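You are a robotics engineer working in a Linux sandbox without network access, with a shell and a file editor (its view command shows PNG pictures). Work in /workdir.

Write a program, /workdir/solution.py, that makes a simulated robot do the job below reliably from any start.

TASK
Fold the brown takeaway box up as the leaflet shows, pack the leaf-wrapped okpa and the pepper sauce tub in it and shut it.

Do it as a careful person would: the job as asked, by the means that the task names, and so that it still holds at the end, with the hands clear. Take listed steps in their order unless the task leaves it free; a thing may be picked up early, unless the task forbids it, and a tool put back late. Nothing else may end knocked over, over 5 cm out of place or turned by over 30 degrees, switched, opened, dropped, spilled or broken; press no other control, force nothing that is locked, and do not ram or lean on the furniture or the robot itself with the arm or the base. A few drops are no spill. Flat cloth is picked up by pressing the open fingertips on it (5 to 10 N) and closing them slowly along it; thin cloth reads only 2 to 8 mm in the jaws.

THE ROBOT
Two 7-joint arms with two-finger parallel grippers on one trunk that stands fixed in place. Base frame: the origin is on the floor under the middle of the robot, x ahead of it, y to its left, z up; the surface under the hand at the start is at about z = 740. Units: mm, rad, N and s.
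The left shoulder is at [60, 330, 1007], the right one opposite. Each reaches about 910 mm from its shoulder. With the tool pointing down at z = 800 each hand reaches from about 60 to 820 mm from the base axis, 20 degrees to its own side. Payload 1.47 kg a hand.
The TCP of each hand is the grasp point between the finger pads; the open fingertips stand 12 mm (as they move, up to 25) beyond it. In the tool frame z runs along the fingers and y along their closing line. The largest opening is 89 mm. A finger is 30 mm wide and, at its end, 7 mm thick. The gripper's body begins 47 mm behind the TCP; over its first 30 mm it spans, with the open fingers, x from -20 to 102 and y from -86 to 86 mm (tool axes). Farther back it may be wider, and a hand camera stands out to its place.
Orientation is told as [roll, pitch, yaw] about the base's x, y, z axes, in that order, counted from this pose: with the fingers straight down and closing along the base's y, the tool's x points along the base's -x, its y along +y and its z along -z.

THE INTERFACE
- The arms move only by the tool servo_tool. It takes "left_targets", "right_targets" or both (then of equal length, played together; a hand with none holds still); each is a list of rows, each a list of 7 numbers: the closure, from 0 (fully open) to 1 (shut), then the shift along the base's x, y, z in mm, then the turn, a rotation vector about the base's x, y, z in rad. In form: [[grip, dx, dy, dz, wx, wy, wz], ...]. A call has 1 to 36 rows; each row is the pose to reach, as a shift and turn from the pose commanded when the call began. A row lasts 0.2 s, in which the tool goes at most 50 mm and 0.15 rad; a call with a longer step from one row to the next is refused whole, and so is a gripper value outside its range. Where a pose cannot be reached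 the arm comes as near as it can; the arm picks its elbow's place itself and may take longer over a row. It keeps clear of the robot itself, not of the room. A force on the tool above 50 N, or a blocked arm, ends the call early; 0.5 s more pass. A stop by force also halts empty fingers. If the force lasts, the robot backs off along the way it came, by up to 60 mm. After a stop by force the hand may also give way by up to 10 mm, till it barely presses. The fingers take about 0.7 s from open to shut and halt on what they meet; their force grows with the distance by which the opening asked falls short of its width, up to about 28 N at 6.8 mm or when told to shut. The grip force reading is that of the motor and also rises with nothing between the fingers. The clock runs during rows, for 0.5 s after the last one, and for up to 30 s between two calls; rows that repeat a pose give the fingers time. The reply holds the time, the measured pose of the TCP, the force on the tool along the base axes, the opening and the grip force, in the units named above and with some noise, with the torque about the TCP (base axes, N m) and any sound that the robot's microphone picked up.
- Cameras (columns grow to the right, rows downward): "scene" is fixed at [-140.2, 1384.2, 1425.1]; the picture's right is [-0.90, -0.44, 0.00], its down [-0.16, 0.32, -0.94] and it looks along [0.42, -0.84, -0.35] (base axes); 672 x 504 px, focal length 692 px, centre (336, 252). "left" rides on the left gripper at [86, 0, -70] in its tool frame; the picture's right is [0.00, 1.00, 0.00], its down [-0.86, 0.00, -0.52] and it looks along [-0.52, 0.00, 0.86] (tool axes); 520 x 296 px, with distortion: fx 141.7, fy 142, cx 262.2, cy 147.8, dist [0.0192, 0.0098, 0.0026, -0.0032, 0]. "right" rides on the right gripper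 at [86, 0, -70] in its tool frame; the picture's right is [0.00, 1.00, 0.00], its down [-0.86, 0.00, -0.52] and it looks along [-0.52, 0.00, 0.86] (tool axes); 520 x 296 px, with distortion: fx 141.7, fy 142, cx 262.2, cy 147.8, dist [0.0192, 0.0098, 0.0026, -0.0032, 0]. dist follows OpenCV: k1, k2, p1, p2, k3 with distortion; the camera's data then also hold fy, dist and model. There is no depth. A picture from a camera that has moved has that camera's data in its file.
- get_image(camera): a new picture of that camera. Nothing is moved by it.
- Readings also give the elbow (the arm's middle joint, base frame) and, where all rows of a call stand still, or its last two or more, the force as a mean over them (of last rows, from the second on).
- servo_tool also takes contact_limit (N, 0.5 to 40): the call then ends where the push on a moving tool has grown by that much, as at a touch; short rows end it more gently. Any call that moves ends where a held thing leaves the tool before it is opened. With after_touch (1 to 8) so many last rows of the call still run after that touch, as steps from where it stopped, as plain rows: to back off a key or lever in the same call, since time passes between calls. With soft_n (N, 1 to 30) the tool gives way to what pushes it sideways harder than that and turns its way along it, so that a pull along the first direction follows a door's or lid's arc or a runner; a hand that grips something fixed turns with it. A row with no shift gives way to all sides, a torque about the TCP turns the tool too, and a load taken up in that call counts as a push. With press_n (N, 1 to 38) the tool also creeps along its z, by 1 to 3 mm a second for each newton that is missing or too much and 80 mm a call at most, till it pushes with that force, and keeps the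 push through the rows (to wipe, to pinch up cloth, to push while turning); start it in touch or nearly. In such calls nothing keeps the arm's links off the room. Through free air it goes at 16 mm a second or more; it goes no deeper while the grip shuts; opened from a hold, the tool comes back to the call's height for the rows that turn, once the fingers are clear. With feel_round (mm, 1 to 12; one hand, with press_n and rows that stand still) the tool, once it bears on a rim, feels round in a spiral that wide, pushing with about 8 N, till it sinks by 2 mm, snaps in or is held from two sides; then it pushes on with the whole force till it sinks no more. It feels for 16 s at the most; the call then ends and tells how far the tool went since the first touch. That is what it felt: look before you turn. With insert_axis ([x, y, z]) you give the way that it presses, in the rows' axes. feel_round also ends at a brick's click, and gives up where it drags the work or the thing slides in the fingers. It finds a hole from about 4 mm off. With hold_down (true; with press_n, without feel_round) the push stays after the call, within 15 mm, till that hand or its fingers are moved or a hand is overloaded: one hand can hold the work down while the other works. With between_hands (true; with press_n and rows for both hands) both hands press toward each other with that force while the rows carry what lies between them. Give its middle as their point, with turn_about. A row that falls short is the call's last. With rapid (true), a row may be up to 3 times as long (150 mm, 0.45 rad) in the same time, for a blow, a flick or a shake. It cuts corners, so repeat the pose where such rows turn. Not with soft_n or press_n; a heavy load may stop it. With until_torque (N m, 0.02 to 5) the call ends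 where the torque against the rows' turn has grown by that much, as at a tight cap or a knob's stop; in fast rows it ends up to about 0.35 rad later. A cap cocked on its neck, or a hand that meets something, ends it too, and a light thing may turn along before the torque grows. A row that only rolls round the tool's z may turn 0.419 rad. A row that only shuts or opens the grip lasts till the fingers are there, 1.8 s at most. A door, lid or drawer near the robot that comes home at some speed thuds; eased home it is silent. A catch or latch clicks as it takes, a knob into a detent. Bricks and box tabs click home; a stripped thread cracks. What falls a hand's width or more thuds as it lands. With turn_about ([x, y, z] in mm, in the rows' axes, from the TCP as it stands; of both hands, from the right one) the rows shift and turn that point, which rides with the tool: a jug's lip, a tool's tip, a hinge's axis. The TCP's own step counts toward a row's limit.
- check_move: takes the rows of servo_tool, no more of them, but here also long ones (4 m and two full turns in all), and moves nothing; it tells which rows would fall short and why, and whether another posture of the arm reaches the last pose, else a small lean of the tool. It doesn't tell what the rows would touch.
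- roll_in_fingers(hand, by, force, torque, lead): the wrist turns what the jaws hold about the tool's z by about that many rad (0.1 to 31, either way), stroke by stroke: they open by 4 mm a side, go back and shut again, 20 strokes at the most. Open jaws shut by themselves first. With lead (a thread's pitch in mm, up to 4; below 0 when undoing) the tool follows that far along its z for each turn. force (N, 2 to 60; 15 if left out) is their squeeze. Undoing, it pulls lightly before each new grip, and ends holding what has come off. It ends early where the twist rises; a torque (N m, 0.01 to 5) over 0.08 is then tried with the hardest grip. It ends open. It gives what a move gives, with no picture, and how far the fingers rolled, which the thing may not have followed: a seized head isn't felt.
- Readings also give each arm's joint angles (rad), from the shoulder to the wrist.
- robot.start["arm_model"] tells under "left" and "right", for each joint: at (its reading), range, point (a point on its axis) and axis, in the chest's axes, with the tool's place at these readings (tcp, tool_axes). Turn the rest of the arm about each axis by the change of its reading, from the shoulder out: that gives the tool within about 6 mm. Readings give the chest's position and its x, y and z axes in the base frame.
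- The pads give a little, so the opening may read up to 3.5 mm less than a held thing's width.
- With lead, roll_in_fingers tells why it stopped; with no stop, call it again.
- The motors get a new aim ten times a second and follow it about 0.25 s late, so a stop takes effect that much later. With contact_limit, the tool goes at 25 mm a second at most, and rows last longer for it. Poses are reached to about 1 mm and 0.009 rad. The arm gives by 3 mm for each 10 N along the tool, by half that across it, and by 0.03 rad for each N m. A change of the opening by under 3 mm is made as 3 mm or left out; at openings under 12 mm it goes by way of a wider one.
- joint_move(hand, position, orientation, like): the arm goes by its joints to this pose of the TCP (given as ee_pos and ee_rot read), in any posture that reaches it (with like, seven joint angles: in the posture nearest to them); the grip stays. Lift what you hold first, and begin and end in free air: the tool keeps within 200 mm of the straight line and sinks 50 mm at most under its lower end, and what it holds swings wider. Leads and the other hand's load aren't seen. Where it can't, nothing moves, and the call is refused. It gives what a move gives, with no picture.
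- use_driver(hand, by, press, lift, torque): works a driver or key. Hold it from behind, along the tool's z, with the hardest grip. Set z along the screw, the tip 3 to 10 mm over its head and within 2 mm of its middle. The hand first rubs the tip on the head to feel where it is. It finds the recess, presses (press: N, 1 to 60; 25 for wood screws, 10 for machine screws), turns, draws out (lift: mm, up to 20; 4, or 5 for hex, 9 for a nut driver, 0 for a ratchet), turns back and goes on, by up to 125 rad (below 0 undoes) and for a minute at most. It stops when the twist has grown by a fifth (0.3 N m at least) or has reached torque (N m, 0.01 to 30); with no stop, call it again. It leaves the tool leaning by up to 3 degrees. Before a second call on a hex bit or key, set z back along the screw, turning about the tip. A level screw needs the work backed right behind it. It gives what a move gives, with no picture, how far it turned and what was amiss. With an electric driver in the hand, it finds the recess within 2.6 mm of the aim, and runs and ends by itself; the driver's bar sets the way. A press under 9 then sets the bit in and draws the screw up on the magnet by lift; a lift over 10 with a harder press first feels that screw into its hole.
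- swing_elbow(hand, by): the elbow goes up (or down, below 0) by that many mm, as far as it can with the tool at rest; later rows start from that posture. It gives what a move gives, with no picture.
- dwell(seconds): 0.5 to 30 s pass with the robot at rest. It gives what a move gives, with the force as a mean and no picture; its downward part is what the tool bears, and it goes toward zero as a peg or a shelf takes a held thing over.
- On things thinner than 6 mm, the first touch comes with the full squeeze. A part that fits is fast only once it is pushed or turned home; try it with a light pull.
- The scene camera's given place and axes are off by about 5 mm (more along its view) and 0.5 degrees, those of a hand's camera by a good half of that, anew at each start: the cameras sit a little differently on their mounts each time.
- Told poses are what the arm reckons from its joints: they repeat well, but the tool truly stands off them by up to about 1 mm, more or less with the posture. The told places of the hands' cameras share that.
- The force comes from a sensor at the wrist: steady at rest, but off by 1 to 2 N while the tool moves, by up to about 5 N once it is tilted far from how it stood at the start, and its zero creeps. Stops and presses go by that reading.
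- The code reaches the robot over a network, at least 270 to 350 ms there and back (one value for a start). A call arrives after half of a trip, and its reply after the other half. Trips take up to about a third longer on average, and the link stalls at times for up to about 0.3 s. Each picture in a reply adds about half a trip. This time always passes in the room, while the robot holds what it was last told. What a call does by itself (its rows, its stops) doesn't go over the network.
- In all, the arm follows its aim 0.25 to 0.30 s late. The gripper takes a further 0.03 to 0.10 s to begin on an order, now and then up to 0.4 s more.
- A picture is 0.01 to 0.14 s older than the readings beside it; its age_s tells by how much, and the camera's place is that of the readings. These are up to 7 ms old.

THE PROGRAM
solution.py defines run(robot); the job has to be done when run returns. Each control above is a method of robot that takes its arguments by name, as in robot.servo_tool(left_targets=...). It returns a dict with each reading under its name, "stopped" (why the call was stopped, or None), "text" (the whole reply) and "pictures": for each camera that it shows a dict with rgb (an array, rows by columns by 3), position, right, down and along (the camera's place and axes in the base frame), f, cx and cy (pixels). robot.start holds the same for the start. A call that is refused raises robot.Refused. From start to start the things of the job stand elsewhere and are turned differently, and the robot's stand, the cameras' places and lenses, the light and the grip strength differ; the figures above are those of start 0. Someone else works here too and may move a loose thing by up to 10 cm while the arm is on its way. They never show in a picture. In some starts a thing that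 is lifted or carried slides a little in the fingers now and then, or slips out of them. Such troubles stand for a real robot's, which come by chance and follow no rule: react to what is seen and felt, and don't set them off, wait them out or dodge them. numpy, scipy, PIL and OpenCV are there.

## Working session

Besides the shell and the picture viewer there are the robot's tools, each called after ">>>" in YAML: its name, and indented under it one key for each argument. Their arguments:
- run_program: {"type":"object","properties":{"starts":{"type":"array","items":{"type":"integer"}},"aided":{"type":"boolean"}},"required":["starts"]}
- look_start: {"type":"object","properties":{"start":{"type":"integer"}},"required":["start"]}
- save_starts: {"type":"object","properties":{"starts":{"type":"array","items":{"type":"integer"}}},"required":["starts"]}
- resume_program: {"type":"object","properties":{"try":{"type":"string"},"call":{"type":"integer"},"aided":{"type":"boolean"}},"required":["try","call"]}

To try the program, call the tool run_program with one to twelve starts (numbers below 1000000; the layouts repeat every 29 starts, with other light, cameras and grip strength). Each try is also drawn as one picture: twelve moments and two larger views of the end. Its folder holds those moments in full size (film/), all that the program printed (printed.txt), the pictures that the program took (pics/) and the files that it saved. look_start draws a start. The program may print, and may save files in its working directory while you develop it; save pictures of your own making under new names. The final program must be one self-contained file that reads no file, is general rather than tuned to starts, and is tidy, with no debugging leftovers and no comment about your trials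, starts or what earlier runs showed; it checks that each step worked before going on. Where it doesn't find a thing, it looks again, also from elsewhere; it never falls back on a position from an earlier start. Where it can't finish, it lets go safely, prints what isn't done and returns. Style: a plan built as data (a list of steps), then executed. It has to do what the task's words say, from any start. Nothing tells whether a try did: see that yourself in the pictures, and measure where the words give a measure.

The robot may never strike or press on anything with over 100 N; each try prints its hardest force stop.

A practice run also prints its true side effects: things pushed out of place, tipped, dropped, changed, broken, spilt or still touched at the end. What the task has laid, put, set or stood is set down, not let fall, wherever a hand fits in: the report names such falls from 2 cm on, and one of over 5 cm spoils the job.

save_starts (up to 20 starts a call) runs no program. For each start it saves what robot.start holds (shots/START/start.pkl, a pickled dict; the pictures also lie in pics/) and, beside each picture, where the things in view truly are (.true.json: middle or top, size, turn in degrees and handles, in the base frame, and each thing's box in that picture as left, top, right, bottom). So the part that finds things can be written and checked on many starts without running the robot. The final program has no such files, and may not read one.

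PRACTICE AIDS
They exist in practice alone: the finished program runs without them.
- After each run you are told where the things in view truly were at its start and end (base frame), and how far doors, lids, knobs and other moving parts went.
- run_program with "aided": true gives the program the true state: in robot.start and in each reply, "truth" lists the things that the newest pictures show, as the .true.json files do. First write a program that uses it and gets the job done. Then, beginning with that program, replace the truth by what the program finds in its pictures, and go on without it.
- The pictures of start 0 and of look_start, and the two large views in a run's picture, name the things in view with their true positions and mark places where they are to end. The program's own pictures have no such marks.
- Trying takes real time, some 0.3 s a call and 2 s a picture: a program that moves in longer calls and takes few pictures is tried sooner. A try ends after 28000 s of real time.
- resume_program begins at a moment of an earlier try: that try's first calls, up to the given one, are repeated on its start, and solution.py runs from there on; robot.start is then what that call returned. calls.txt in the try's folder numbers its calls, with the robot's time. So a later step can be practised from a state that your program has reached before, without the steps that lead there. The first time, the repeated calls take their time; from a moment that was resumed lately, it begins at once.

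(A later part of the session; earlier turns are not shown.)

```bash
cd /workdir && cat src/p5_fold.py
```

```text
# ---------------------------------------------------------------- ways to work on the box
# Each class is one way of doing a step. poses(frame) gives the pairs of poses that have to be
# free for it with the box at that place, and run(job) does it.

class Pinch:
    """A hand that pinches a side wall at u, leaning by pitch, while the tray is tipped by tilt."""

    def __init__(self, hand, side, yaw, tilt=0, pitch=0, u=0):
        self.hand, self.side, self.yaw, self.tilt, self.pitch, self.u = hand, side, yaw, tilt, pitch, u

    def pose(self, frame, height=16, gap=0, slope=88):
        s, (out, up) = SIGN[self.side], cs(slope) * height
        point = [END, 0, CARD / 2] + rot(Y, self.tilt) @ [self.u - END, s * (SIDE + out), up]
        return frame.pose(*point, self.yaw, (self.pitch, s * (90 - slope)), gap)

    def take(self, job, height=16):
        rig, hand, name = job.rig, self.hand, f'{self.side} side'
        job.travel(hand, drawn_back(self.pose(job.box.frame, height, 44), 110))
        job.look(hand)
        astride = self.pose(job.box.frame, height, 44, min(job.box.angles[name] + 4, 88))
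        rig.go({hand: [drawn_back(astride, 55), astride]}, step=20, wait=1)
        rig.holding.add(hand)
        rig.go({hand: [self.pose(job.box.frame, height, gap) for gap in (30, 20, 10, 0)]}, wait=4)
        if not 1 < rig.pose(hand)[6] < 9:
            raise Failed('the side wall is not in the fingers')
        job.box = job.box.with_angles({name: max(87, job.box.angles[name])})

    def release(self, job):
        job.rig.grip(self.hand, 24)
        job.rig.withdraw(self.hand)


def slide_box(job, goal):
    """Take the box by a side wall and slide it to the goal, round whatever is in the way."""
    start = job.box.frame
    change = start.change_to(goal)
    paths = []
    for via in product((0, -60, 60), (0, 60, 120, -60), (0, -0.5, 0.5)):
        middle = start.place + change / 2 + np.multiply(via, [1, 1, change[2]])
        places = np.r_[np.linspace(start.place, middle, 6), np.linspace(middle, start.place + change, 6)[1:]]
        paths.append([Frame(*place) for place in places])
    pinches = [Pinch(hand, side, yaw, job.box.angles['base']) for hand, side, yaw in product(HANDS, HANDS, (180, 0))
               if job.box.angles[f'{side} side'] > 60]

    def clearance(choice, floor):
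        path, pinch = choice
        gaps = [job.room.query(Box(frame, job.box.angles).placed())[0].min() for frame in path]
        least = min(ROOMY, min(gaps) + max(0, ROOMY - min(gaps[0], gaps[-1])))
        if least <= floor:
            return least
        return min(least, job.clearance([{pinch.hand: pinch.pose(frame, gap=44)} for frame in path], floor))

    path, pinch = best_of(product(paths, pinches), clearance)
    job.make_room(pinch.hand, [pinch.pose(frame) for frame in path])
    pinch.take(job)
    path[0] = job.box.frame
    job.rig.go({pinch.hand: [pinch.pose(frame, 17.5) for frame in path]}, step=15, turn=4, wait=2)
    job.box = Box(goal, job.box.angles)
    pinch.release(job)
    job.look(pinch.hand)


def best_of(choices, clearance):
    """The first choice with plenty of room, or else the one with most."""
    best, most = None, -ROOMY
    for choice in choices:
        room = clearance(choice, most)
        if room > most:
            best, most = choice, room
        if most >= ROOMY:
            break
    if best is None:
        raise Failed('there is no room to work')
    return best


class EdgeWork:
    """One hand lifts a flat flap by its edge while the other holds the box down."""

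    def __init__(self, hand, yaw, crease, outward, length, hold):
        self.hand, self.holder, self.yaw, self.length, self.hold = hand, OTHER[hand], yaw, length, hold
        self.crease, self.outward = np.array(crease, float), np.array(outward, float)

    def holding(self, frame, w=CARD):
        u, v, yaw, lean = self.hold
        return resting_on(frame.pose(u, v, 0, yaw, lean), w)

    def pad(self, frame, out, w, lean=5, gap=44):
        """The pose with the outer pad's lower edge this far out from the crease, and this high."""
        back, up = gap / 2 * cs(lean)
        return frame.pose(*self.crease + self.outward * (out - back), w + up, self.yaw, self.outward * lean, gap)

    def hover(self, frame):
        return self.pad(frame, self.length + 6, 100)

    def take_hold(self, job):
        job.travel(self.hand, self.hover(job.box.frame))
        job.travel(self.holder, self.holding(job.box.frame, 110))
        job.look(self.hand, self.holder)
        job.rig.hold_down(self.holder, self.holding(job.box.frame), 30)
        job.look(self.hand)

    def touch_table(self, job):
        """Bring the pad down beside the flap's edge. Gives the height at which it grazes the table."""
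        rig, frame, out = job.rig, job.box.frame, self.length + 6
        rig.go({self.hand: [self.pad(frame, out, 25), self.pad(frame, out, 5)]}, wait=2)
        unloaded, w = rig.force(self.hand), 0.5
        while w > -3.5:
            rig.go({self.hand: self.pad(frame, out, w)}, step=2, wait=2)
            if (rig.force(self.hand) - unloaded)[2] > 1.3:
                break
            w -= 0.8
        return w, unloaded

    def catch(self, job, push, angles):
        """Press the pad against the edge and raise it by friction. Gives whether it came along."""
        rig, frame = job.rig, job.box.frame
        outward = frame.axes @ np.r_[self.outward, 0]
        w, unloaded = self.touch_table(job)
        rows = [self.pad(frame, 6 + self.length * cs(angle)[0], w + (self.length - 3) * cs(angle)[1])
                for angle in [0] * 12 + list(angles)]
        rig.go({self.hand: rows}, wait=1, press_n=push, insert_axis=(-outward).tolist())
        return np.linalg.norm(rig.force(self.hand) - unloaded) > 2

    def back_off(self, job):
        job.rig.go({self.hand: shifted(job.rig.aims[self.hand], job.box.frame.axes @ np.r_[self.outward * 24, 0])},
                   step=10, wait=3)
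        job.rig.settle(self.hand)


class FoldFlap(EdgeWork):
    """Lift a flap, fold it well beyond upright and let it spring back."""

    def __init__(self, name, hand, yaw, u, hold):
        crease, outward = PANELS[name][1:3]
        length, self.overfold = {'side': (WALL, 151), 'wing': (WING, 162), 'flap': (FLAP, 128)}[name.split()[-1]]
        super().__init__(hand, yaw, (u, crease[1]), outward, length, hold)
        self.name = name

    def behind(self, frame, angle):
        """The pose with the pad on the flap's outer face."""
        out, up = (self.length - 10) * cs(angle) + CARD / 2 * cs(angle - 90)
        return self.pad(frame, out, CARD / 2 + up, np.interp(angle, [70, 120], [5, 28]))

    def poses(self, frame):
        mine = (self.behind(frame, self.overfold), self.pad(frame, self.length + 16, 0), self.hover(frame))
        return [{self.hand: pose, self.holder: self.holding(frame)} for pose in mine] + [
            {self.hand: self.hover(frame), self.holder: self.holding(frame, 110)}]

    def raise_edge(self, job):
        """Each catch leaves the edge a little higher, till the pad can take it half way up."""
        for push, top in ((11, 28), (8, 50), (12, 28), (8, 50)):
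            caught = self.catch(job, push, np.linspace(0, top, 7)[1:])
            self.back_off(job)
            if caught and top > 45:
                return
        raise Failed(f'the edge of the {self.name} does not come up')

    def run(self, job):
        rig, hand = job.rig, self.hand
        self.take_hold(job)
        frame, angle = job.box.frame, job.box.angles[self.name]
        if angle < 30:
            self.raise_edge(job)
            rig.go({hand: [self.pad(frame, self.length + 8, 4)] + [self.behind(frame, a) for a in (15, 30, 45)]}, step=10)
        else:
            rig.go({hand: [self.pad(frame, self.length + 6, 30), self.behind(frame, min(angle - 20, 60))]}, step=15)
        rig.go({hand: [self.behind(frame, a) for a in np.linspace(60, self.overfold, 12)]})
        rig.dwell(9)
        rig.go({hand: [self.behind(frame, a) for a in np.linspace(self.overfold, self.overfold / 2, 6)]})
        rig.withdraw(hand)
        rig.withdraw(self.holder)
        ears = {ear: -10 for ear, (parent, *_) in PANELS.items() if parent == self.name}
        job.box = job.box.with_angles(ears | {self.name: 0.58 * self.overfold})
        job.inspect([self.name], 0.7 * self.crease[0])


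def side_folds(job):
    """The ways to raise a side wall that is still down."""
    points = job.box.placed()
    raised = cKDTree(np.vstack([points[points[:, 2] > TABLE + 8], [0, 0, 0]]))
    stances = ((0, 0, 22), (0, 0, 10), (-40, -22, 8), (40, 22, 8))
    for (u, lengthwise, away), swap, yaw, holder_yaw, side in product(
            stances, (False, True), (180, 0), (180, 0, 90, -90), HANDS):
        hold = (u, -38 * SIGN[side], holder_yaw, (lengthwise, -away * SIGN[side]))
        way = FoldFlap(f'{side} side', OTHER[side] if swap else side, yaw, u, hold)
        pose = way.holding(job.box.frame)
        if job.box.angles[way.name] < 65 and gap_to(raised, hand_balls(tcp_of(pose), tool_axes(pose), 0)) > 3:
            yield way


class FoldEars:
    """Push both ears of a side wall round while the other hand pinches the opposite wall."""

    def __init__(self, side):
        self.hand, self.s = side, SIGN[side]
        self.pinch = Pinch(OTHER[side], OTHER[side], 180)
        self.ears = {f'{side} front ear': -1, f'{side} back ear': 1}

    def behind(self, frame, end, angle, height=22, off=0):
        """The pose with a corner of the shut fingers on the ear's outer face."""
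        out, up = cs(82)
        upward, inward, outward = np.array([0, self.s * out, up]), np.array([0, -self.s * up, out]), end * X
        along, across = 40 * cs(angle) + (CARD / 2 + off) * cs(angle - 90)
        corner = np.array([end * 73.2, self.s * SIDE, CARD / 2]) + height * upward + along * outward + across * inward
        return frame.pose(*corner + 15 * outward + np.interp(angle, [90, 91], [-12, 12]) * inward, 180, (0, self.s * 8))

    def poses(self, frame):
        return [{self.hand: self.behind(frame, end, angle, height, off), self.pinch.hand: self.pinch.pose(frame)}
                for end in (1, -1) for angle, height, off in ((0, 22, 28), (0, 90, 28), (95, 22, 0))]

    def run(self, job):
        rig, hand = job.rig, self.hand
        flat = {name: end for name, end in self.ears.items() if job.box.angles[name] < 65}
        job.travel(hand, self.behind(job.box.frame, next(iter(flat.values()), -1), 0, 110, 28))
        self.pinch.take(job)
        job.look(hand)
        frame = job.box.frame
        for end in flat.values():
            rig.go({hand: [self.behind(frame, end, 0, height, 28) for height in (80, 22)]})
            rig.go({hand: [self.behind(frame, end, a) for a in (*range(0, 91, 10), *np.linspace(91, 160, 8))]}, step=8)
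            rig.dwell(8)
            rig.go({hand: [self.behind(frame, end, a) for a in (140, 120, 100)] + [self.behind(frame, end, 100, 80)]})
        rig.withdraw(hand)
        self.pinch.release(job)
        job.box = job.box.with_angles(dict.fromkeys(flat, 87) | {f'{hand} side': 74})
        upright = Pinch(hand, hand, 180)
        upright.take(job)
        upright.release(job)
        job.inspect(flat)


class RollFront(EdgeWork):
    """Raise the front wall, roll its inner half over the ears and press the tabs into their slots."""

    def __init__(self):
        super().__init__('right', -90, (-END, 0), (-1, 0), 105.4, (35, 0, 90, (22, 0)))

    def inner_pad(self, frame, u, w, lean, gap):
        back, down = gap / 2 * cs(lean)
        return frame.pose(u - back, 0, w - down, self.yaw, (-lean, 0), gap)

    def finger_back(self, frame, out, w, lean=25, gap=0):
        return self.inner_pad(frame, *np.array([-END - out, w]) - 7 * cs(lean), lean, gap)

    def rolling(self, frame, angle, lean):
        """The jaws astride the upright wall, with the inner wall turned down by this angle."""
        u, w = np.array([-68.8, 51.4]) + 34 * cs(-angle) + CARD / 2 * cs(90 - angle)
        return self.inner_pad(frame, u, w, lean, (u + 79) / cs(lean)[0])

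    def palm(self, frame, w, gap, lean=53):
        return frame.pose(-78.6 + gap / 2, 5, w, self.yaw, (0, -lean), gap)

    def poses(self, frame):
        mine = (self.finger_back(frame, 125, 9), self.rolling(frame, 15, 14), self.rolling(frame, 75, 1),
                self.palm(frame, 20, 14), self.hover(frame))
        return [{self.hand: pose, self.holder: self.holding(frame)} for pose in mine]

    def run(self, job):
        rig, hand = job.rig, self.hand
        self.take_hold(job)
        frame = job.box.frame
        self.catch(job, 11, (3, 6, 9))
        kink = [self.pad(frame, 44 + 54 * cs(angle)[0], 50 * cs(angle)[1]) for angle in range(25, 66, 5)]
        rig.go({hand: kink}, step=3)
        rig.go({hand: [self.pad(frame, 95, 45), self.pad(frame, 115, 45), self.hover(frame)]}, wait=2)
        rig.settle(hand)
        job.box = job.box.with_angles({'wall top': 8})
        job.fit([job.view(hand)], ['inner wall'])
        frame = job.box.frame
        rig.go({hand: [self.finger_back(frame, 125, w) for w in (70, 9)]}, wait=2)
        rig.go({hand: [self.finger_back(frame, *point) for point in (
            (96, 9), (91, 22), (82, 38), (65, 58), (44, 73), (21, 80, 20), (0, 83, 15, 20), (-14, 82, 15, 40),
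            (-27, 77, 15, 47), (-38, 66, 18, 47))]}, step=5)
        for turn in ((0, 20), (15, 14), (30, 8), (45, 5), (60, 3), (75, 1)):
            rig.go({hand: self.rolling(frame, *turn)}, step=4, wait=2)
        rig.go({hand: self.palm(frame, 22, 13, 0)}, step=4, wait=4)
        rig.go({hand: [self.palm(frame, 26, 13, 25), self.palm(frame, 33, 13)]}, step=3, turn=4, wait=2)
        rig.heard = ''
        for gap in (9, 0, 15, 0, 15, 0, 15):
            rig.go({hand: opened(rig.aims[hand], gap)}, wait=10, press_n=36, hold_down=True, insert_axis=[0, 0, -1])
            if rig.heard.count('click') >= 2:
                break
        rig.go({hand: self.palm(frame, 40, 18)}, step=4, wait=3)
        rig.withdraw(hand)
        rig.withdraw(self.holder)
        job.box = job.box.with_angles({'front wall': 89, 'wall top': 87, 'inner wall': 93, 'left side': 89, 'right side': 89})
        job.inspect()
```

```bash
cd /workdir && cat src/p6_lid.py src/p7_plan.py; cat dev.py; cat build.py
```

```text
class TipTray:
    """Pinch a side wall and tip the tray about the back crease, through these tilts."""

    def __init__(self, hand, side, yaw, tilts):
        self.hand, self.side, self.yaw, self.tilts = hand, side, yaw, tilts

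    def pinch(self, tilt):
        camera_on_top = self.yaw == 180
        return Pinch(self.hand, self.side, self.yaw, tilt, tilt - max(self.tilts) * (0.5 if camera_on_top else 0.3), 25)

    def poses(self, frame):
        return [{self.hand: drawn_back(self.pinch(tilt).pose(frame, 22, 44), back)}
                for tilt, back in (*product(self.tilts, [0]), (self.tilts[0], 110), (self.tilts[-1], 60))]

    def run(self, job):
        self.pinch(self.tilts[0]).take(job, 22)
        for first, last in pairwise(self.tilts):
            path = [self.pinch(tilt).pose(job.box.frame, 22.5) for tilt in np.linspace(first, last, 24)]
            job.rig.go({self.hand: path}, wait=2)
            if last > 80:
                job.rig.dwell(9)
                job.box = job.box.with_angles({'back wall': self.tilts[-1]})
        job.box = job.box.with_angles({'base': self.tilts[-1]})
        self.pinch(self.tilts[-1]).release(job)
        job.inspect(['base', 'back wall'], 100)


def tray_tips(*tilts):
    return lambda job: [TipTray(hand, side, yaw, (job.box.angles['base'], *tilts))
                        for hand, side, yaw in product(HANDS, HANDS, (0, 180))]


def lid_folds(name, u, yaws, hold):
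    """The ways to fold a flap of the lid, which has to lie on the table for it."""
    def ways(job):
        if job.box.angles['base'] < job.box.angles['back wall'] / 2:
            return tray_tips(job.box.angles['back wall'])(job)
        return [FoldFlap(name, 'left', yaw, u, hold) for yaw in yaws]
    return ways


class Pack:
    """Pick up a piece of food and set it down at a spot (u, v) in the tray."""

    LOW, HIGH = 62, 125

    def __init__(self, food, spot, hand, yaw):
        self.food, self.spot, self.hand, self.yaw = food, spot, hand, yaw

    def over_spot(self, frame, w):
        return frame.pose(*self.spot, w, self.yaw, gap=self.food.squeeze)

    def poses(self, frame):
        return [{self.hand: self.over_spot(frame, w)} for w in (10, self.HIGH)]

    def grasp(self, job, place):
        """The pose low over the food from which the wrist has the shortest turn to the spot."""
        arm, goal = job.rig.arms[self.hand], self.over_spot(job.box.frame, self.LOW)
        turns = [0, 180] if self.food is OKPA else goal[3] - place.heading + np.array([0, 45, -45, 90, -90])
        roll = arm.solve(goal)[6]

        def clearance(pose, _):
            ends = [arm.solve(shifted(pose, rise * Z)) for rise in (-50, self.HIGH - self.LOW)]
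            if any(joints is None or abs(joints[6] - roll) > 2.4 for joints in ends):
                return -np.inf
            return min(gap_to(job.leaflet, arm.balls(joints, pose[6])) for joints in ends)

        poses = [place.pose(0, 0, self.LOW, turn, gap=72) for turn in turns]
        return best_of(sorted(poses, key=lambda pose: abs(wrap(pose[3] - goal[3]))), clearance)

    def pick_up(self, job):
        rig, hand = job.rig, self.hand
        place = job.seek(self.food)
        for rise in (self.HIGH - self.LOW, 0):
            job.travel(hand, shifted(self.grasp(job, place), rise * Z))
            place, before = self.food.find(job.view(hand), job.floor, place), place
            if place is None or np.linalg.norm(place.origin - before.origin) > 20:
                raise Failed(f'the {self.food.name} has moved')
        pose = self.grasp(job, place)
        rig.go({hand: pose}, wait=2)
        rig.go({hand: shifted(pose, -self.LOW * Z)}, step=3, contact_limit=3)
        ground = rig.pose(hand)[2] - TABLE
        if ground > BOARD_TOP + 5:
            raise Failed(f'something is in the way beside the {self.food.name}')
        pose = shifted(pose, (ground + 5 - self.LOW) * Z)
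        rig.go({hand: [opened(pose, gap) for gap in (72, 64, 58, 54, self.food.squeeze)]}, wait=4)
        self.check_grip(job)

    def check_grip(self, job):
        if not self.food.squeeze + 0.6 < job.rig.pose(self.hand)[6] < 60:
            raise Failed(f'the {self.food.name} is not in the fingers')

    def carry(self, job, pose):
        """Take the food over the walls to this place."""
        path = [shifted(end, (TABLE + 78 - end[2]) * Z) for end in (job.rig.aims[self.hand], pose)]
        job.rig.go({self.hand: path}, step=20, turn=5, wait=2)
        self.check_grip(job)

    def lower(self, job):
        """Go down till the food meets something. Gives the height of the fingertips then."""
        rig = job.rig
        rig.go({self.hand: shifted(rig.aims[self.hand], (TABLE + 2 - rig.aims[self.hand][2]) * Z)}, step=3, contact_limit=2)
        return rig.pose(self.hand)[2] - TABLE

    def run(self, job):
        rig, hand = job.rig, self.hand
        job.make_room(hand, [self.over_spot(job.box.frame, self.HIGH)])
        self.pick_up(job)
        origin = rig.aims[hand]
        try:
            self.carry(job, self.over_spot(job.box.frame, 0))
            job.look(hand)
            self.carry(job, self.over_spot(job.box.frame, 0))
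            if self.lower(job) > 30:
                raise Failed(f'the {self.food.name} does not go down into the box')
        except Failed:
            self.check_grip(job)
            self.carry(job, origin)
            self.lower(job)
            raise
        finally:
            rig.grip(hand, 61)
            rig.withdraw(hand)
        job.check_packed(self.food)


def packings(food, spot, yaws):
    return lambda job: [Pack(food, spot, 'right', yaw) for yaw in yaws]


def on_lid(back, lid, along, off=0):
    """The point (u, w) this far along the lid and off it to the inside, with back wall and lid at these angles."""
    return [END, CARD / 2] + WALL * cs(back) + along * cs(back + lid) + off * cs(back + lid + 90)


class ShutLid:
    """The left hand brings the lid over; the right one keeps the box from sliding and tucks the flap in."""

    def pushing(self, frame, back, lid, along, lean, gap):
        u, w = on_lid(back, lid, along, -4) + gap / 2 * cs(-lean)
        return frame.pose(u, 0, w, 90, (lean, 0), gap)

    def astride(self, frame, lid):
        """One finger on the lid and the other behind the back wall."""
        first, second = on_lid(90, lid, 72, -2), np.array([END + 2, 40])
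        (u, w), (along, up) = (first + second) / 2, second - first
        return frame.pose(u, 0, w, 90, (-np.degrees(np.arctan2(up, along)), 0), np.hypot(along, up))

    def in_front(self, frame, u, w):
        u, w = [u, w] - 15 * cs(25)
        return frame.pose(u, 0, w, 0, (-25, 0), 50)

    def tucking(self, frame, lid, flap, along, push):
        u, w = on_lid(90, lid, LID) + along * cs(90 + lid + flap) + CARD / 2 * cs(lid + flap)
        return self.in_front(frame, u + push, w)

    def behind(self, frame):
        return frame.pose(275, 0, 100, 90, (55, 0))

    def poses(self, frame):
        return [{'left': self.behind(frame), 'right': self.in_front(frame, -110, 120)},
                {'left': self.pushing(frame, 90, 30, 72, 40, 30), 'right': self.in_front(frame, -79, 42)},
                {'left': self.astride(frame, 78), 'right': self.tucking(frame, 77, 104, 18, 4)},
                {'left': self.astride(frame, 93), 'right': self.in_front(frame, -150, 130)}]

    def run(self, job):
        rig = job.rig
        job.travel('left', self.behind(job.box.frame))
        job.travel('right', self.in_front(job.box.frame, -110, 120))
        job.look('right', 'left')
        frame = job.box.frame
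        rig.holding.update(HANDS)
        rig.go({'right': [self.in_front(frame, u, w) for u, w in ((-90, 80), (-90, 42), (-79, 42))]}, step=15)
        rig.go({'left': [self.behind(frame)] + [self.pushing(frame, *stage) for stage in (
            (40, 2, 100, 55, 0), (50, 8, 85, 55, 0), (65, 10, 72, 50, 0), (80, 12, 72, 45, 0), (88, 18, 72, 40, 0),
            (90, 30, 72, 40, 30), (90, 45, 72, 38, 70))]}, step=10, turn=4, wait=1)
        rig.go({'left': self.astride(frame, 58)}, step=5, turn=4, wait=2)
        rig.go({'right': [self.in_front(frame, -105, w) for w in (50, 85)]}, step=15)
        rig.go({'left': self.astride(frame, 66)}, step=5, turn=4, wait=2)
        rig.go({'right': [self.tucking(frame, 66, flap, 22, push)
                          for flap, push in ((74, -4), (85, 0), (95, 2), (104, 4))]}, step=3, wait=2)
        rig.go({'right': [self.tucking(frame, lid, 104, 18, 4) for lid in (70, 74, 77)],
                'left': [self.astride(frame, lid + 1) for lid in (70, 74, 77)]}, step=2, wait=2)
        rig.go({'right': [self.in_front(frame, -85, 80), self.in_front(frame, -150, 130)]}, step=10, wait=1)
        rig.go({'left': [self.astride(frame, lid) for lid in (82, 86, 90, 93)]}, step=2, wait=2)
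        rig.dwell(9)
        rig.go({'left': drawn_back(rig.aims['left'], 15)}, step=3)
        rig.withdraw('left')
        rig.holding.clear()
        job.box = job.box.with_angles({'back wall': 88, 'lid': 92, 'flap': 87})
        job.inspect(['lid'], 130)


# ---------------------------------------------------------------- the plan
# ways(job) gives the ways to do a step, station is where the box best lies for it (x, y, heading),
# and the step is done when the panels' angles are within their ranges and the food is in the box.
Step = namedtuple('Step', 'title ways station angles food', defaults=({}, ()))
TRIES = 6
UP, SQUARE = (65, 115), (78, 104)
ACROSS, ASLANT, ALONG = (450, 215, 0), (430, 110, 50), (440, 110, 85)

PLAN = [
    Step('raise the sides', side_folds, ACROSS, {'left side': UP, 'right side': UP}),
    Step('turn the right ears in', lambda job: [FoldEars('right')], ACROSS, {'right front ear': UP, 'right back ear': UP}),
    Step('turn the left ears in', lambda job: [FoldEars('left')], ACROSS, {'left front ear': UP, 'left back ear': UP}),
    Step('raise the front wall and lock it', lambda job: [RollFront()], (485, 205, 10),
         {'front wall': SQUARE, 'wall top': SQUARE, 'inner wall': SQUARE}),
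    Step('raise the back wall', tray_tips(90, 46), ASLANT, {'back wall': (30, 95)}),
    Step('fold the left wing', lid_folds('left wing', 200, (180, 0), (180, -50, 180, (-27, 10))), ASLANT,
         {'left wing': (83, 115)}),
    Step('fold the flap', lid_folds('flap', 269.7, (90, -90), (150, 0, -90, (-20, 0))), ALONG, {'flap': (58, 100)}),
    Step('fold the right wing', lid_folds('right wing', 205, (180, 0), (200, 45, -90, (-20, 0))), ALONG,
         {'right wing': (83, 115)}),
    Step('set the tray down', tray_tips(0), ALONG, {'base': (-8, 8)}),
    Step('pack the okpa', packings(OKPA, (30, 0), (90, -90)), ALONG, food=[OKPA.name]),
    Step('pack the sauce tub', packings(TUB, (-30, 0), (180, 0)), ALONG, food=[TUB.name]),
    Step('shut the lid', lambda job: [ShutLid()], ALONG, {'back wall': SQUARE, 'lid': SQUARE}),
]


def is_done(job, step):
    return job.packed >= set(step.food) and all(
        low <= job.box.angles[name] <= high for name, (low, high) in step.angles.items())


def stations(job, station):
    """Places for the box, the best first: where it lies if that is near the station, then round the station."""
    here = job.box.frame
    if max(job.box.angles['left side'], job.box.angles['right side']) < UP[0]:
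        return [here]
    best = Frame(*station)
    offsets = product(range(-60, 101, 20), range(-80, 121, 20), range(-30, 31, 10))
    frames = sorted((Frame(*best.place + offset) for offset in offsets), key=best.distance_to)
    return [here, *frames] if here.distance_to(best) < 60 else frames


def do(job, step):
    """Choose a place and a way with room enough, bring the box there and work on it."""
    def clearance(choice, floor):
        frame, way = choice
        stays = frame is job.box.frame and job.box.angles['base'] < 10
        least = ROOMY if stays else min(job.room.query(Box(frame, job.box.angles | tilt).placed())[0].min() - 5
                                        for tilt in ({}, {'base': 0}))
        return min(least, job.clearance(way.poses(frame), floor)) if least > floor else least

    frame, way = best_of(product(stations(job, step.station), step.ways(job)), clearance)
    for _ in range(3):
        if job.box.frame.distance_to(frame) > 12:
            slide_box(job, frame)
    way.run(job)


def carry_out(job, step):
    """Work at a step till it is seen to be done. After a mishap the hands let go and the box is measured anew."""
    mishap = False
    for tries_left in range(TRIES, -1, -1):
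        try:
            if mishap:
                job.let_go()
            if not job.surveyed:
                job.survey()
            elif mishap:
                job.find_again(step.angles)
            if is_done(job, step):
                return True
            if tries_left:
                do(job, step)
            mishap = False
        except Failed as trouble:
            print(f'While trying to {step.title}: {trouble}')
            mishap = True
    return False


def run(robot):
    job = Job(robot)
    for number, step in enumerate(PLAN):
        if not carry_out(job, step):
            print('Not done:', '; '.join(step.title for step in PLAN[number:]))
            break
    try:
        job.let_go()
    except Failed as trouble:
        print(f'The hands may not be clear: {trouble}')


# ================================================================ practice harness (not part of the final program)
import base64, pickle, traceback, time
STATE = None
def log(*a):
    with open('log.txt', 'a') as f: print(*a, file=f)
def short(name): return ''.join(w[0] for w in name.split()).upper()
class Proxy:
    def __init__(s, robot):
        s.r = robot; s.start = robot.start; s.Refused = robot.Refused; s.n = STATE['call'] if STATE else 0; s.T = {}; s.t = 0; s.job = None; s.prev = ''
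        s.keep(robot.start)
    def keep(s, r):
        for t in r.get('truth') or []: s.T[t['name'].replace('brown takeaway box ', '')] = t
        s.t = r.get('time', s.t)
    def frame(s):
        b = s.T.get('brown takeaway box')
        return Frame(*b['centre'][:2] - END * (1 - cs(b['tilt'])[0]) * cs(b['yaw'] + 90), b['yaw'] + 90) if b else (s.job.box.frame if s.job.box else WORLD)
    def angles(s): return {short(n): round(t['now']) for n, t in sorted(s.T.items()) if abs(t.get('now', 0)) > 1.6}
    def __getattr__(s, name):
        def call(**kw):
            try: r = getattr(s.r, name)(**kw)
            except s.Refused as e:
                log('   REFUSED', name, str(e)[:200]); raise
            s.n += 1; s.keep(r)
            if name == 'get_image': return r
            F = s.frame(); rig = s.job.rig; old = rig.reading; rig.reading = r
            hands = [h for h in HANDS if h + '_targets' in kw or kw.get('hand') == h or name == 'dwell']
            o = '%d %s' % (s.n, 'J' if name == 'joint_move' else 'D' if name == 'dwell' else 'P' if 'press_n' in kw else 's')
            for h in hands:
                o += ' %s:%.0f,%.0f,%.1f g%.0f' % (h[0], *F.local(rig.pose(h)[:3]), rig.pose(h)[6])
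                f = rig.force(h) @ F.axes
                if np.abs(f).max() > 1.5: o += ' F%.0f,%.0f,%.0f' % tuple(f)
            c = gap_between(rig.balls('left'), rig.balls('right')); c2 = min(gap_to(s.job.room, rig.balls(h)) for h in HANDS)
            if c < 12: o += ' ARMS%.0f' % c
            if r['right_elbow'][1] < -375: o += ' ELBOW%.0f' % r['right_elbow'][1]
            if c2 < 5: o += ' ROOM%.0f' % c2
            rig.reading = old
            A = s.angles(); P = getattr(s, 'A', None) if 'A' in s.__dict__ else {}
            ch = [k for k in sorted(set(A) | set(P)) if abs(A.get(k, 0) - P.get(k, 0)) >= 2]
            s.A = {**P, **{k: A.get(k, 0) for k in ch}}
            o += ''.join(' %s=%d' % (k, A.get(k, 0)) for k in ch)
            b = s.T.get('brown takeaway box')
            if b:
                now = np.array([*F.place, b['tilt']])
                if 'B' not in s.__dict__ or np.abs(now - s.B).max() >= 2: s.B = now; o += ' box=%d,%d,%d,t%d' % tuple(now)
            ex = [l[:150] for l in r['text'].split('\n') if l and not l.startswith(('time', 'left_', 'right_', 'chest', 'left joints', 'right joints', 'taken', 'stops so', 'hardest', 'head pan'))]
            if 'truth' in r and name != 'joint_move':
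                for n, k in (('leaf-wrapped okpa', 'OK'), ('pepper sauce tub', 'TUB')):
                    t = s.T.get(n)
                    if t and np.abs(np.subtract(t['centre'], s.__dict__.get(k, 0))).max() >= 2: s.__dict__[k] = t['centre']; o += ' %s=%d,%d,%d,y%d,t%d' % (k, *F.local(t['centre']), wrap(t['yaw'] - F.heading), t['tilt'])
            if ex or name == 'joint_move': o += ' j%s' % np.round(r[hands[0] + '_joint angles'], 1)
            log(o, *(ex if ex else ()))
            return r
        return call
_fit_box = fit_box
def fit_box(views, box, slack=None, calibrate=False):
    b, shares, doubt = _fit_box(views, box, slack, calibrate); F = PX.frame(); A = PX.angles()
    d = np.r_[F.local(b.frame.origin)[:2], wrap(b.frame.heading - F.heading)]
    off = ''.join(' %s %.0f/%d' % (short(n), a, A.get(short(n).replace('F', 'LF') if n == 'flap' else short(n).replace('W', 'LW') if 'wing' in n else short(n), PX.T['brown takeaway box']['tilt'] if n == 'base' and PX.T else 0)) for n, a in b.angles.items() if slack and slack.get(n, 0) > 2)
    log('   fit', ''.join(v.hand[0] for v in views), 'err %.1f,%.1f,%.1f' % tuple(d), 'share', np.round(shares, 2), 'doubt %.1f' % doubt, off, *(['mount', views[0].mount.round(1)] if calibrate else []))
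    return b, shares, doubt
def _logged(food, key):
    def find(*a):
        F = _finds[key](*a); t = PX.T.get(key)
        log('   food', food.name, F and F.place.round(1), t and (t['centre'], t['yaw'], t['tilt'])); return F
    return find
_finds = {'leaf-wrapped okpa': find_okpa, 'pepper sauce tub': find_tub}
_wrapped = {'okpa': _logged(OKPA, 'leaf-wrapped okpa'), 'sauce tub': _logged(TUB, 'pepper sauce tub')}
Food.find = property(lambda s: _wrapped[s.name])
_best_of = best_of
def best_of(choices, clearance):
    t = time.time(); c = _best_of(choices, clearance); dt = time.time() - t
    def tell(x):
        if isinstance(x, Frame): return str(x.place.round())
        if isinstance(x, np.ndarray): return str(x.round())
        if isinstance(x, list): return 'via %s' % x[len(x) // 2].place.round()
        return type(x).__name__ + str({k: v for k, v in vars(x).items() if k in ('hand', 'side', 'name', 'yaw')}) if hasattr(x, '__dict__') else str(x)
    if not isinstance(c, np.ndarray): log('   chose', *map(tell, c if isinstance(c, tuple) else [c]), 'room %.0f' % clearance(c, -99), '%.1fs' % dt)
    return c
_init = Failed.__init__
def _failed(self, *a): _init(self, *a); log('   FAILED', *a)
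Failed.__init__ = _failed
def save(job, tag):
    st = dict(call=PX.n, time=PX.t, place=job.box.frame.place, angles=job.box.angles, mounts=job.mounts, room=np.array(job.room.data, np.float32), board=job.board.place,
              aims=job.rig.aims, holding=job.rig.holding, packed=job.packed, start={k: PX.start[k] for k in ('arm_model', 'chest position')}, T=PX.T)
    pickle.dump(st, open('state_%s.pkl' % tag, 'wb'))
_do = do
def do(job, step):
    k = PLAN.index(step); log('== step', k, step.title, 'call', PX.n, 't=%.0f' % PX.t, PX.angles()); save(job, k); _do(job, step)
_Job = Job
class Job(_Job):
    def __init__(s, robot):
        super().__init__(robot); robot.job = s
        if STATE:
            s.box = Box(Frame(*STATE['place']), STATE['angles']); s.mounts = STATE['mounts']; s.room = cKDTree(STATE['room']); s.leaflet = cKDTree(STATE['room'][361:361 + 2580]); s.board = Frame(*STATE['board'])
            s.rig.aims = STATE['aims']; s.rig.holding = STATE['holding']; s.packed = set(STATE['packed'])
            s.surveyed = True
_run = run
def run(robot):
    global PX
    PX = Proxy(robot)
    if STATE: PX.start = {**robot.start, **STATE['start']}; PX.T = {**STATE['T'], **PX.T}
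    try:
        if 'experiment' in globals(): experiment(Job(PX))
        else: _run(PX)
    except Exception:
        log(*[l.strip()[-60:] for l in traceback.format_exc().split('\n') if 'File' in l or 'Error' in l][-5:])
    log('== end call', PX.n, 't=%.0f' % PX.t, PX.angles())
    if PX.job.box and PX.job.board: save(PX.job, 'end')
    print('t=%.0f' % PX.t, PX.angles())
"""build.py            dev build;  build.py final;  build.py RUN TAG [exp.py]  resume build;  build.py - - exp.py"""
import sys,glob,pickle,base64,py_compile
src=''.join(open(f).read() for f in sorted(glob.glob('/workdir/src/p*.py')))
a=sys.argv[1:]
if a[:1]!=['final']:
    dev=open('/workdir/dev.py').read()
    if a and a[0]!='-':
        d=glob.glob(f'/workdir/runs/{a[0]}*')[0]; raw=open(f'{d}/state_{a[1]}.pkl','rb').read(); st=pickle.loads(raw)
        dev=dev.replace('STATE = None','STATE = pickle.loads(base64.b64decode(%r))'%base64.b64encode(raw))
        line=[l for l in open(d+'/calls.txt') if l.split()[0]==str(st['call'])]
        print('resume try',d.split('/')[-1],'call',st['call'],'t=%.1f'%st['time'],line)
    src+=dev
    if len(a)>2: src+=open(a[2]).read()
open('/workdir/solution.py','w').write(src); py_compile.compile('/workdir/solution.py',doraise=True)
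```

```bash
cd /workdir; ls runs | tail -30; cat S P L M ed.py
```

```text
038_start20
039_start20
040_start20
041_start20
042_start20
043_start20
044_start20
045_start20
046_start20
047_start20
048_start20
049_start20
050_start20
051_start20
052_start20
053_start20
054_start20
055_start0
055_start1
055_start6
056_start0
056_start1
056_start11
056_start19
056_start4
056_start7
057_start0
058_start0
059_start0
060_start0
#!/bin/bash
# summary of the newest N runs
for d in $(ls -d /workdir/runs/*/ | tail -${1:-1}); do echo "## $d"; grep -E '^==|FAILED|REFUSED|File|Error' $d/log.txt | sed -E 's/ \{.*//' | awk '/^== step/{printf "%s[%s] ",$3,$(NF-1);next}{print}' | cut -c1-260; tail -1 $d/log.txt | sed -E "s/.*\{//; s/'//g; s/: /=/g; s/,//g"; done
#!/bin/bash
# P run_start from to
awk -v a=$2 -v b=$3 '/^[0-9]+ /{n=$1} n>=a && n<=b' /workdir/runs/$1/log.txt | sed -E "s/ j\[[^]]*\]//; s/ \{.*//; s/stopped in row [0-9]+ \([a-z]+ hand\): //; s/the force on the tool changed by as much.*/TOUCH/; s/the held thing left the.*/LEFT/; s/the arm was blocked.*/BLOCKED/" | cut -c1-${4:-120}
#!/bin/bash
d=$(ls -d /workdir/runs/*/ | tail -1); echo $d; cat $d/log.txt
#!/bin/bash
cd /workdir; (timeout 570 python3 mock.py 0 1 2 3 4 5 6 7 8 9 10 11 12 13 14 > m1.txt 2>&1 & timeout 570 python3 mock.py 15 16 17 18 19 20 21 22 23 24 25 26 27 28 > m2.txt 2>&1; wait)
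cat m1.txt m2.txt | sed -E 's/450,215,0//g; s/485,205,10//g; s/430,110,50//g; s/440,110,85//g; s/<ll>//g; s/ +/ /g; s/ y180//g; s/ h180\/22//g; s/ h-90\/22//; s/ worst \[ 15\. -1.\.\]//; s/(\| )+/| /g' | cut -c1-220
def sub(f,a,b,n=1):
    f='/workdir/'+(f if '.' in f else __import__('glob').glob('/workdir/src/'+f+'_*.py')[0][9:])
    s=open(f).read(); assert a in s,(f,a); open(f,'w').write(s.replace(a,b) if n==0 else s.replace(a,b,n))
def between(f,a,z,b):
    f='/workdir/'+(f if '.' in f else __import__('glob').glob('/workdir/src/'+f+'_*.py')[0][9:])
    s=open(f).read(); i=s.index(a); j=s.index(z,i) if z else len(s); open(f,'w').write(s[:i]+b+s[j:])
```

View /workdir/start0/pics/000_scene.png

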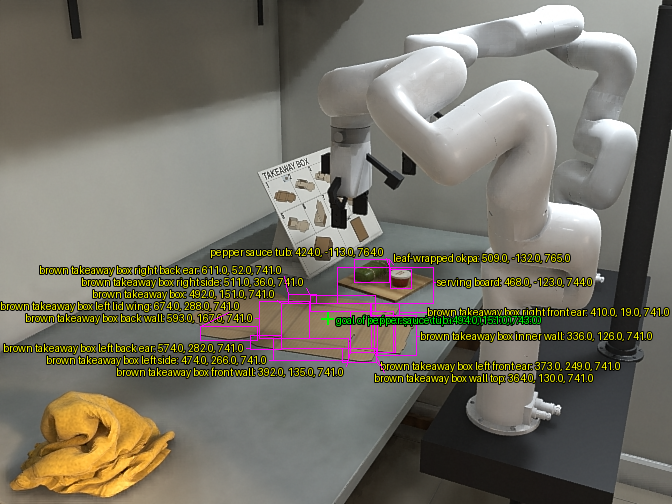

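```bash
cd /workdir && grep -n "== step" runs/056_start1/log.txt | cut -c1-80 | head; a=$(grep "== step 3" runs/056_start1/log.txt | head -1 | sed -E 's/.*call ([0-9]+).*/\1/'); ./P 056_start1 $((a+10)) $((a+62)) 110; echo; a=$(grep "== step 3" runs/056_start4/log.txt | head -1 | sed -E 's/.*call ([0-9]+).*/\1/'); ./P 056_start4 $((a+10)) $((a+58)) 110
```

```text
17:== step 0 raise the sides call 23 t=44 {}
54:== step 0 raise the sides call 59 t=127 {'LS': 84}
106:== step 1 turn the right ears in call 104 t=240 {'LS': 84, 'RBE': -6, 'RFE':
143:== step 2 turn the left ears in call 136 t=326 {'LS': 84, 'RBE': 89, 'RFE': 
183:== step 3 raise the front wall and lock it call 171 t=420 {'LBE': 87, 'LFE':
228:== step 3 raise the front wall and lock it call 207 t=495 {'IW': 3, 'LBE': 8
278:== step 3 raise the front wall and lock it call 253 t=607 {'FW': 51, 'IW': 4
330:== step 3 raise the front wall and lock it call 302 t=719 {'FW': 52, 'IW': 4
381:== step 3 raise the front wall and lock it call 350 t=831 {'FW': 52, 'IW': 4
437:== step 3 raise the front wall and lock it call 400 t=947 {'FW': 52, 'IW': 4
181 J r:-166,-1,100.5 g0
182 s r:-166,-1,103.1 g44
183 J l:35,-1,109.7 g24
184 s l:36,-1,110.4 g0
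   fit rl err 1.0,-0.6,-0.1 share 0.71 doubt 0.4 
   fit rl err 0.9,-0.6,-0.1 share 0.71 doubt 0.4 
   fit rl err 1.0,-0.6,-0.1 share 0.7 doubt 0.4 
187 s l:36,-0,6.1 g0
188 P l:36,-1,2.9 g0 F-8,5,29
189 P l:36,-1,3.0 g0 F-3,3,30
   fit r err -0.6,-2.3,-0.6 share 0.68 doubt 0.8 
   fit r err -0.5,-2.3,-0.6 share 0.68 doubt 0.8 
   fit r err -0.5,-2.3,-0.6 share 0.68 doubt 0.8 
191 s r:-166,-1,7.9 g44
192 s r:-166,-1,3.1 g44
193 s r:-167,-1,2.2 g44
194 s r:-166,-1,1.7 g44
195 s r:-167,-1,0.6 g44
196 s r:-167,-1,0.1 g44
197 P r:-157,0,13.3 g46 F-10,-1,1 FW=4 IW=4 WT=4 box=486,205,10,t0
198 s r:-119,1,53.4 g45 F-5,-1,7 FW=0 IW=16 WT=62 box=488,205,10,t0
199 s r:-162,-1,104.1 g44 IW=3 WT=28
   fit r err -0.3,-1.8,-0.8 share 0.72 doubt 0.8  IW 27/3
   fit r err -0.3,-1.8,-0.8 share 0.73 doubt 0.8  IW 26/3
   fit r err -0.3,-1.8,-0.8 share 0.73 doubt 0.8  IW 27/3
   FAILED the box is not where it should be
201 s r:-166,-1,170.0 g44
202 s l:46,1,154.4 g0
203 J r:-101,-363,291.1 g44
204 s r:-101,-365,289.1 g0
205 J l:-18,-3,158.1 g0
206 s l:-18,-3,169.5 g89
   fit l err 1.2,-0.5,-0.3 share 0.8 doubt 0.8  FW 3/0 WT 28/28
== step 3 raise the front wall and lock it call 207 t=495
   chose [488. 206.  10.] RollFront{'hand': 'right', 'yaw': -90} room 15 0.0s
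208 J r:-165,-0,101.4 g0
209 s r:-165,1,101.9 g44
210 J l:41,-2,122.1 g89
211 s l:36,0,110.7 g0
   fit rl err 1.1,-0.6,-0.3 share 0.78 doubt 0.4 
214 s l:36,0,5.3 g0
215 P l:35,-1,2.5 g0 F-8,6,30
216 P l:35,-1,2.6 g0 F-3,2,29
   fit r err -0.4,-2.3,-1.1 share 0.78 doubt 0.9 
218 s r:-167,1,6.9 g44 WT=22
219 s r:-167,1,3.7 g44 F-1,-1,4 IW=0 WT=14
220 P r:-144,-1,18.1 g45 F-4,-0,2 IW=6 WT=36
221 s r:-120,-2,48.3 g44 F-2,-0,0 FW=11 IW=10 WT=53 box=490,206,9,t0
222 s r:-164,-2,102.5 g44 FW=0 IW=4 WT=28
   fit r err -0.6,-2.1,-0.2 share 0.79 doubt 0.7 
224 s r:-208,-2,5.9 g0
225 s r:-86,-2,73.2 g42 F-1,-1,2 FW=62 IW=12 WT=67
226 s r:-68,-2,56.9 g47 F-1,-0,2 FW=74 WT=78
227 s r:-57,-1,47.5 g48 F-0,1,4 FW=87 IW=14 LFE=98 RFE=97 WT=75
228 s r:-58,-1,41.8 g45 F0,0,4 LS=89 RS=89 WT=85
229 s r:-59,-1,37.7 g40 F1,0,3 FW=89 IW=12 LFE=92 RFE=92 WT=96 LEFT
230 s r:-61,-1,30.9 g36 F1,1,2 IW=25 LEFT
231 s r:-64,-1,24.4 g28 F2,1,1 IW=44 LFE=90 RFE=90 LEFT
232 s r:-69,-1,22.9 g19 F2,0,0 IW=63 LEFT
233 s r:-69,-1,23.0 g19 F-1,-8,5

171 J r:-165,1,100.7 g0
172 s r:-166,0,102.7 g44
173 J l:37,0,109.8 g24
174 s l:35,-0,111.4 g0
   fit rl err 0.4,0.2,-0.0 share 0.96 doubt 0.3 
177 s l:34,-0,6.3 g0
178 P l:34,-1,3.0 g0 F-9,6,30
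179 P l:35,0,3.0 g0 F-3,2,30
   fit r err -0.0,0.4,-0.1 share 0.99 doubt 0.5 
181 s r:-167,0,7.4 g44
182 s r:-167,1,3.6 g44
183 s r:-166,0,1.9 g44
184 s r:-166,0,1.9 g44
185 s r:-167,1,1.7 g44
186 s r:-167,1,1.6 g44 F1,-0,3
187 P r:-157,2,13.3 g46 F-10,-1,1 FW=2 IW=4 WT=4 box=486,203,10,t0
188 s r:-118,1,50.8 g45 F-3,3,2 FW=0 IW=64 WT=17
189 s r:-159,-1,104.8 g44 IW=30 WT=5
   fit r err -0.6,-0.4,-0.2 share 0.99 doubt 0.9  IW 30/30
191 s r:-209,1,6.2 g0
192 s r:-86,0,74.1 g42 F-0,1,2 FW=66 IW=63 WT=16
193 s r:-68,0,58.2 g47 F1,2,3 FW=79 IW=74 RFE=88
194 s r:-57,0,46.0 g47 F1,1,3 FW=88 IW=81
195 s r:-58,0,39.7 g44 F1,1,3 IW=93
196 s r:-60,0,34.3 g41 F1,1,3 IW=104 RFE=90
197 s r:-60,0,30.6 g36 F2,1,5 FW=90 IW=112
198 s r:-62,0,28.1 g32 F2,-1,8 IW=118 WT=18
199 s r:-66,0,24.6 g24 F3,-1,8 IW=122 RS=86 WT=26
200 s r:-69,1,22.7 g18 F2,-5,3 IW=124 WT=37
201 s r:-71,2,32.7 g14 F3,-4,2 IW=122 WT=47
202 P r:-73,5,23.9 g11 F-5,-10,35 IW=108 LS=88 RS=88 WT=70
203 P r:-73,5,22.4 g10 F-7,-10,33 IW=99 WT=81 heard: click, click
204 s r:-72,6,24.3 g19 F-1,1,8 IW=97 LFE=91
205 s r:-70,-33,110.1 g19 F1,1,2 ELBOW-400
206 s l:45,3,113.9 g0 ELBOW-401 box=487,205,9,t0
207 J r:-70,-34,259.8 g19 F1,1,2
208 J r:-96,-365,289.1 g19
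209 s r:-94,-364,289.7 g0
210 J l:-16,-1,157.6 g0
211 s l:-15,-2,169.8 g89
   fit l err 0.3,0.3,0.4 share 1.0 doubt 1.4 
== step 4 raise the back wall call 212 t=507
   chose [430. 110.  50.] TipTray{'hand': 'left', 'side': 'left', 'yaw': 0} room 15 0.0s
   chose via [459. 158.  30.] Pinch{'hand': 'left', 'side': 'left', 'yaw': 180} room 15 0.0s
213 J l:-0,97,139.0 g89
214 s l:-0,96,127.7 g44
   fit l err 0.9,-0.3,0.4 share 0.99 doubt 0.8 
216 s l:0,91,17.2 g44
217 s l:2,92,17.4 g3
218 s l:1,92,18.4 g3 box=428,109,50,t1
219 s l:1,90,19.0 g24
```

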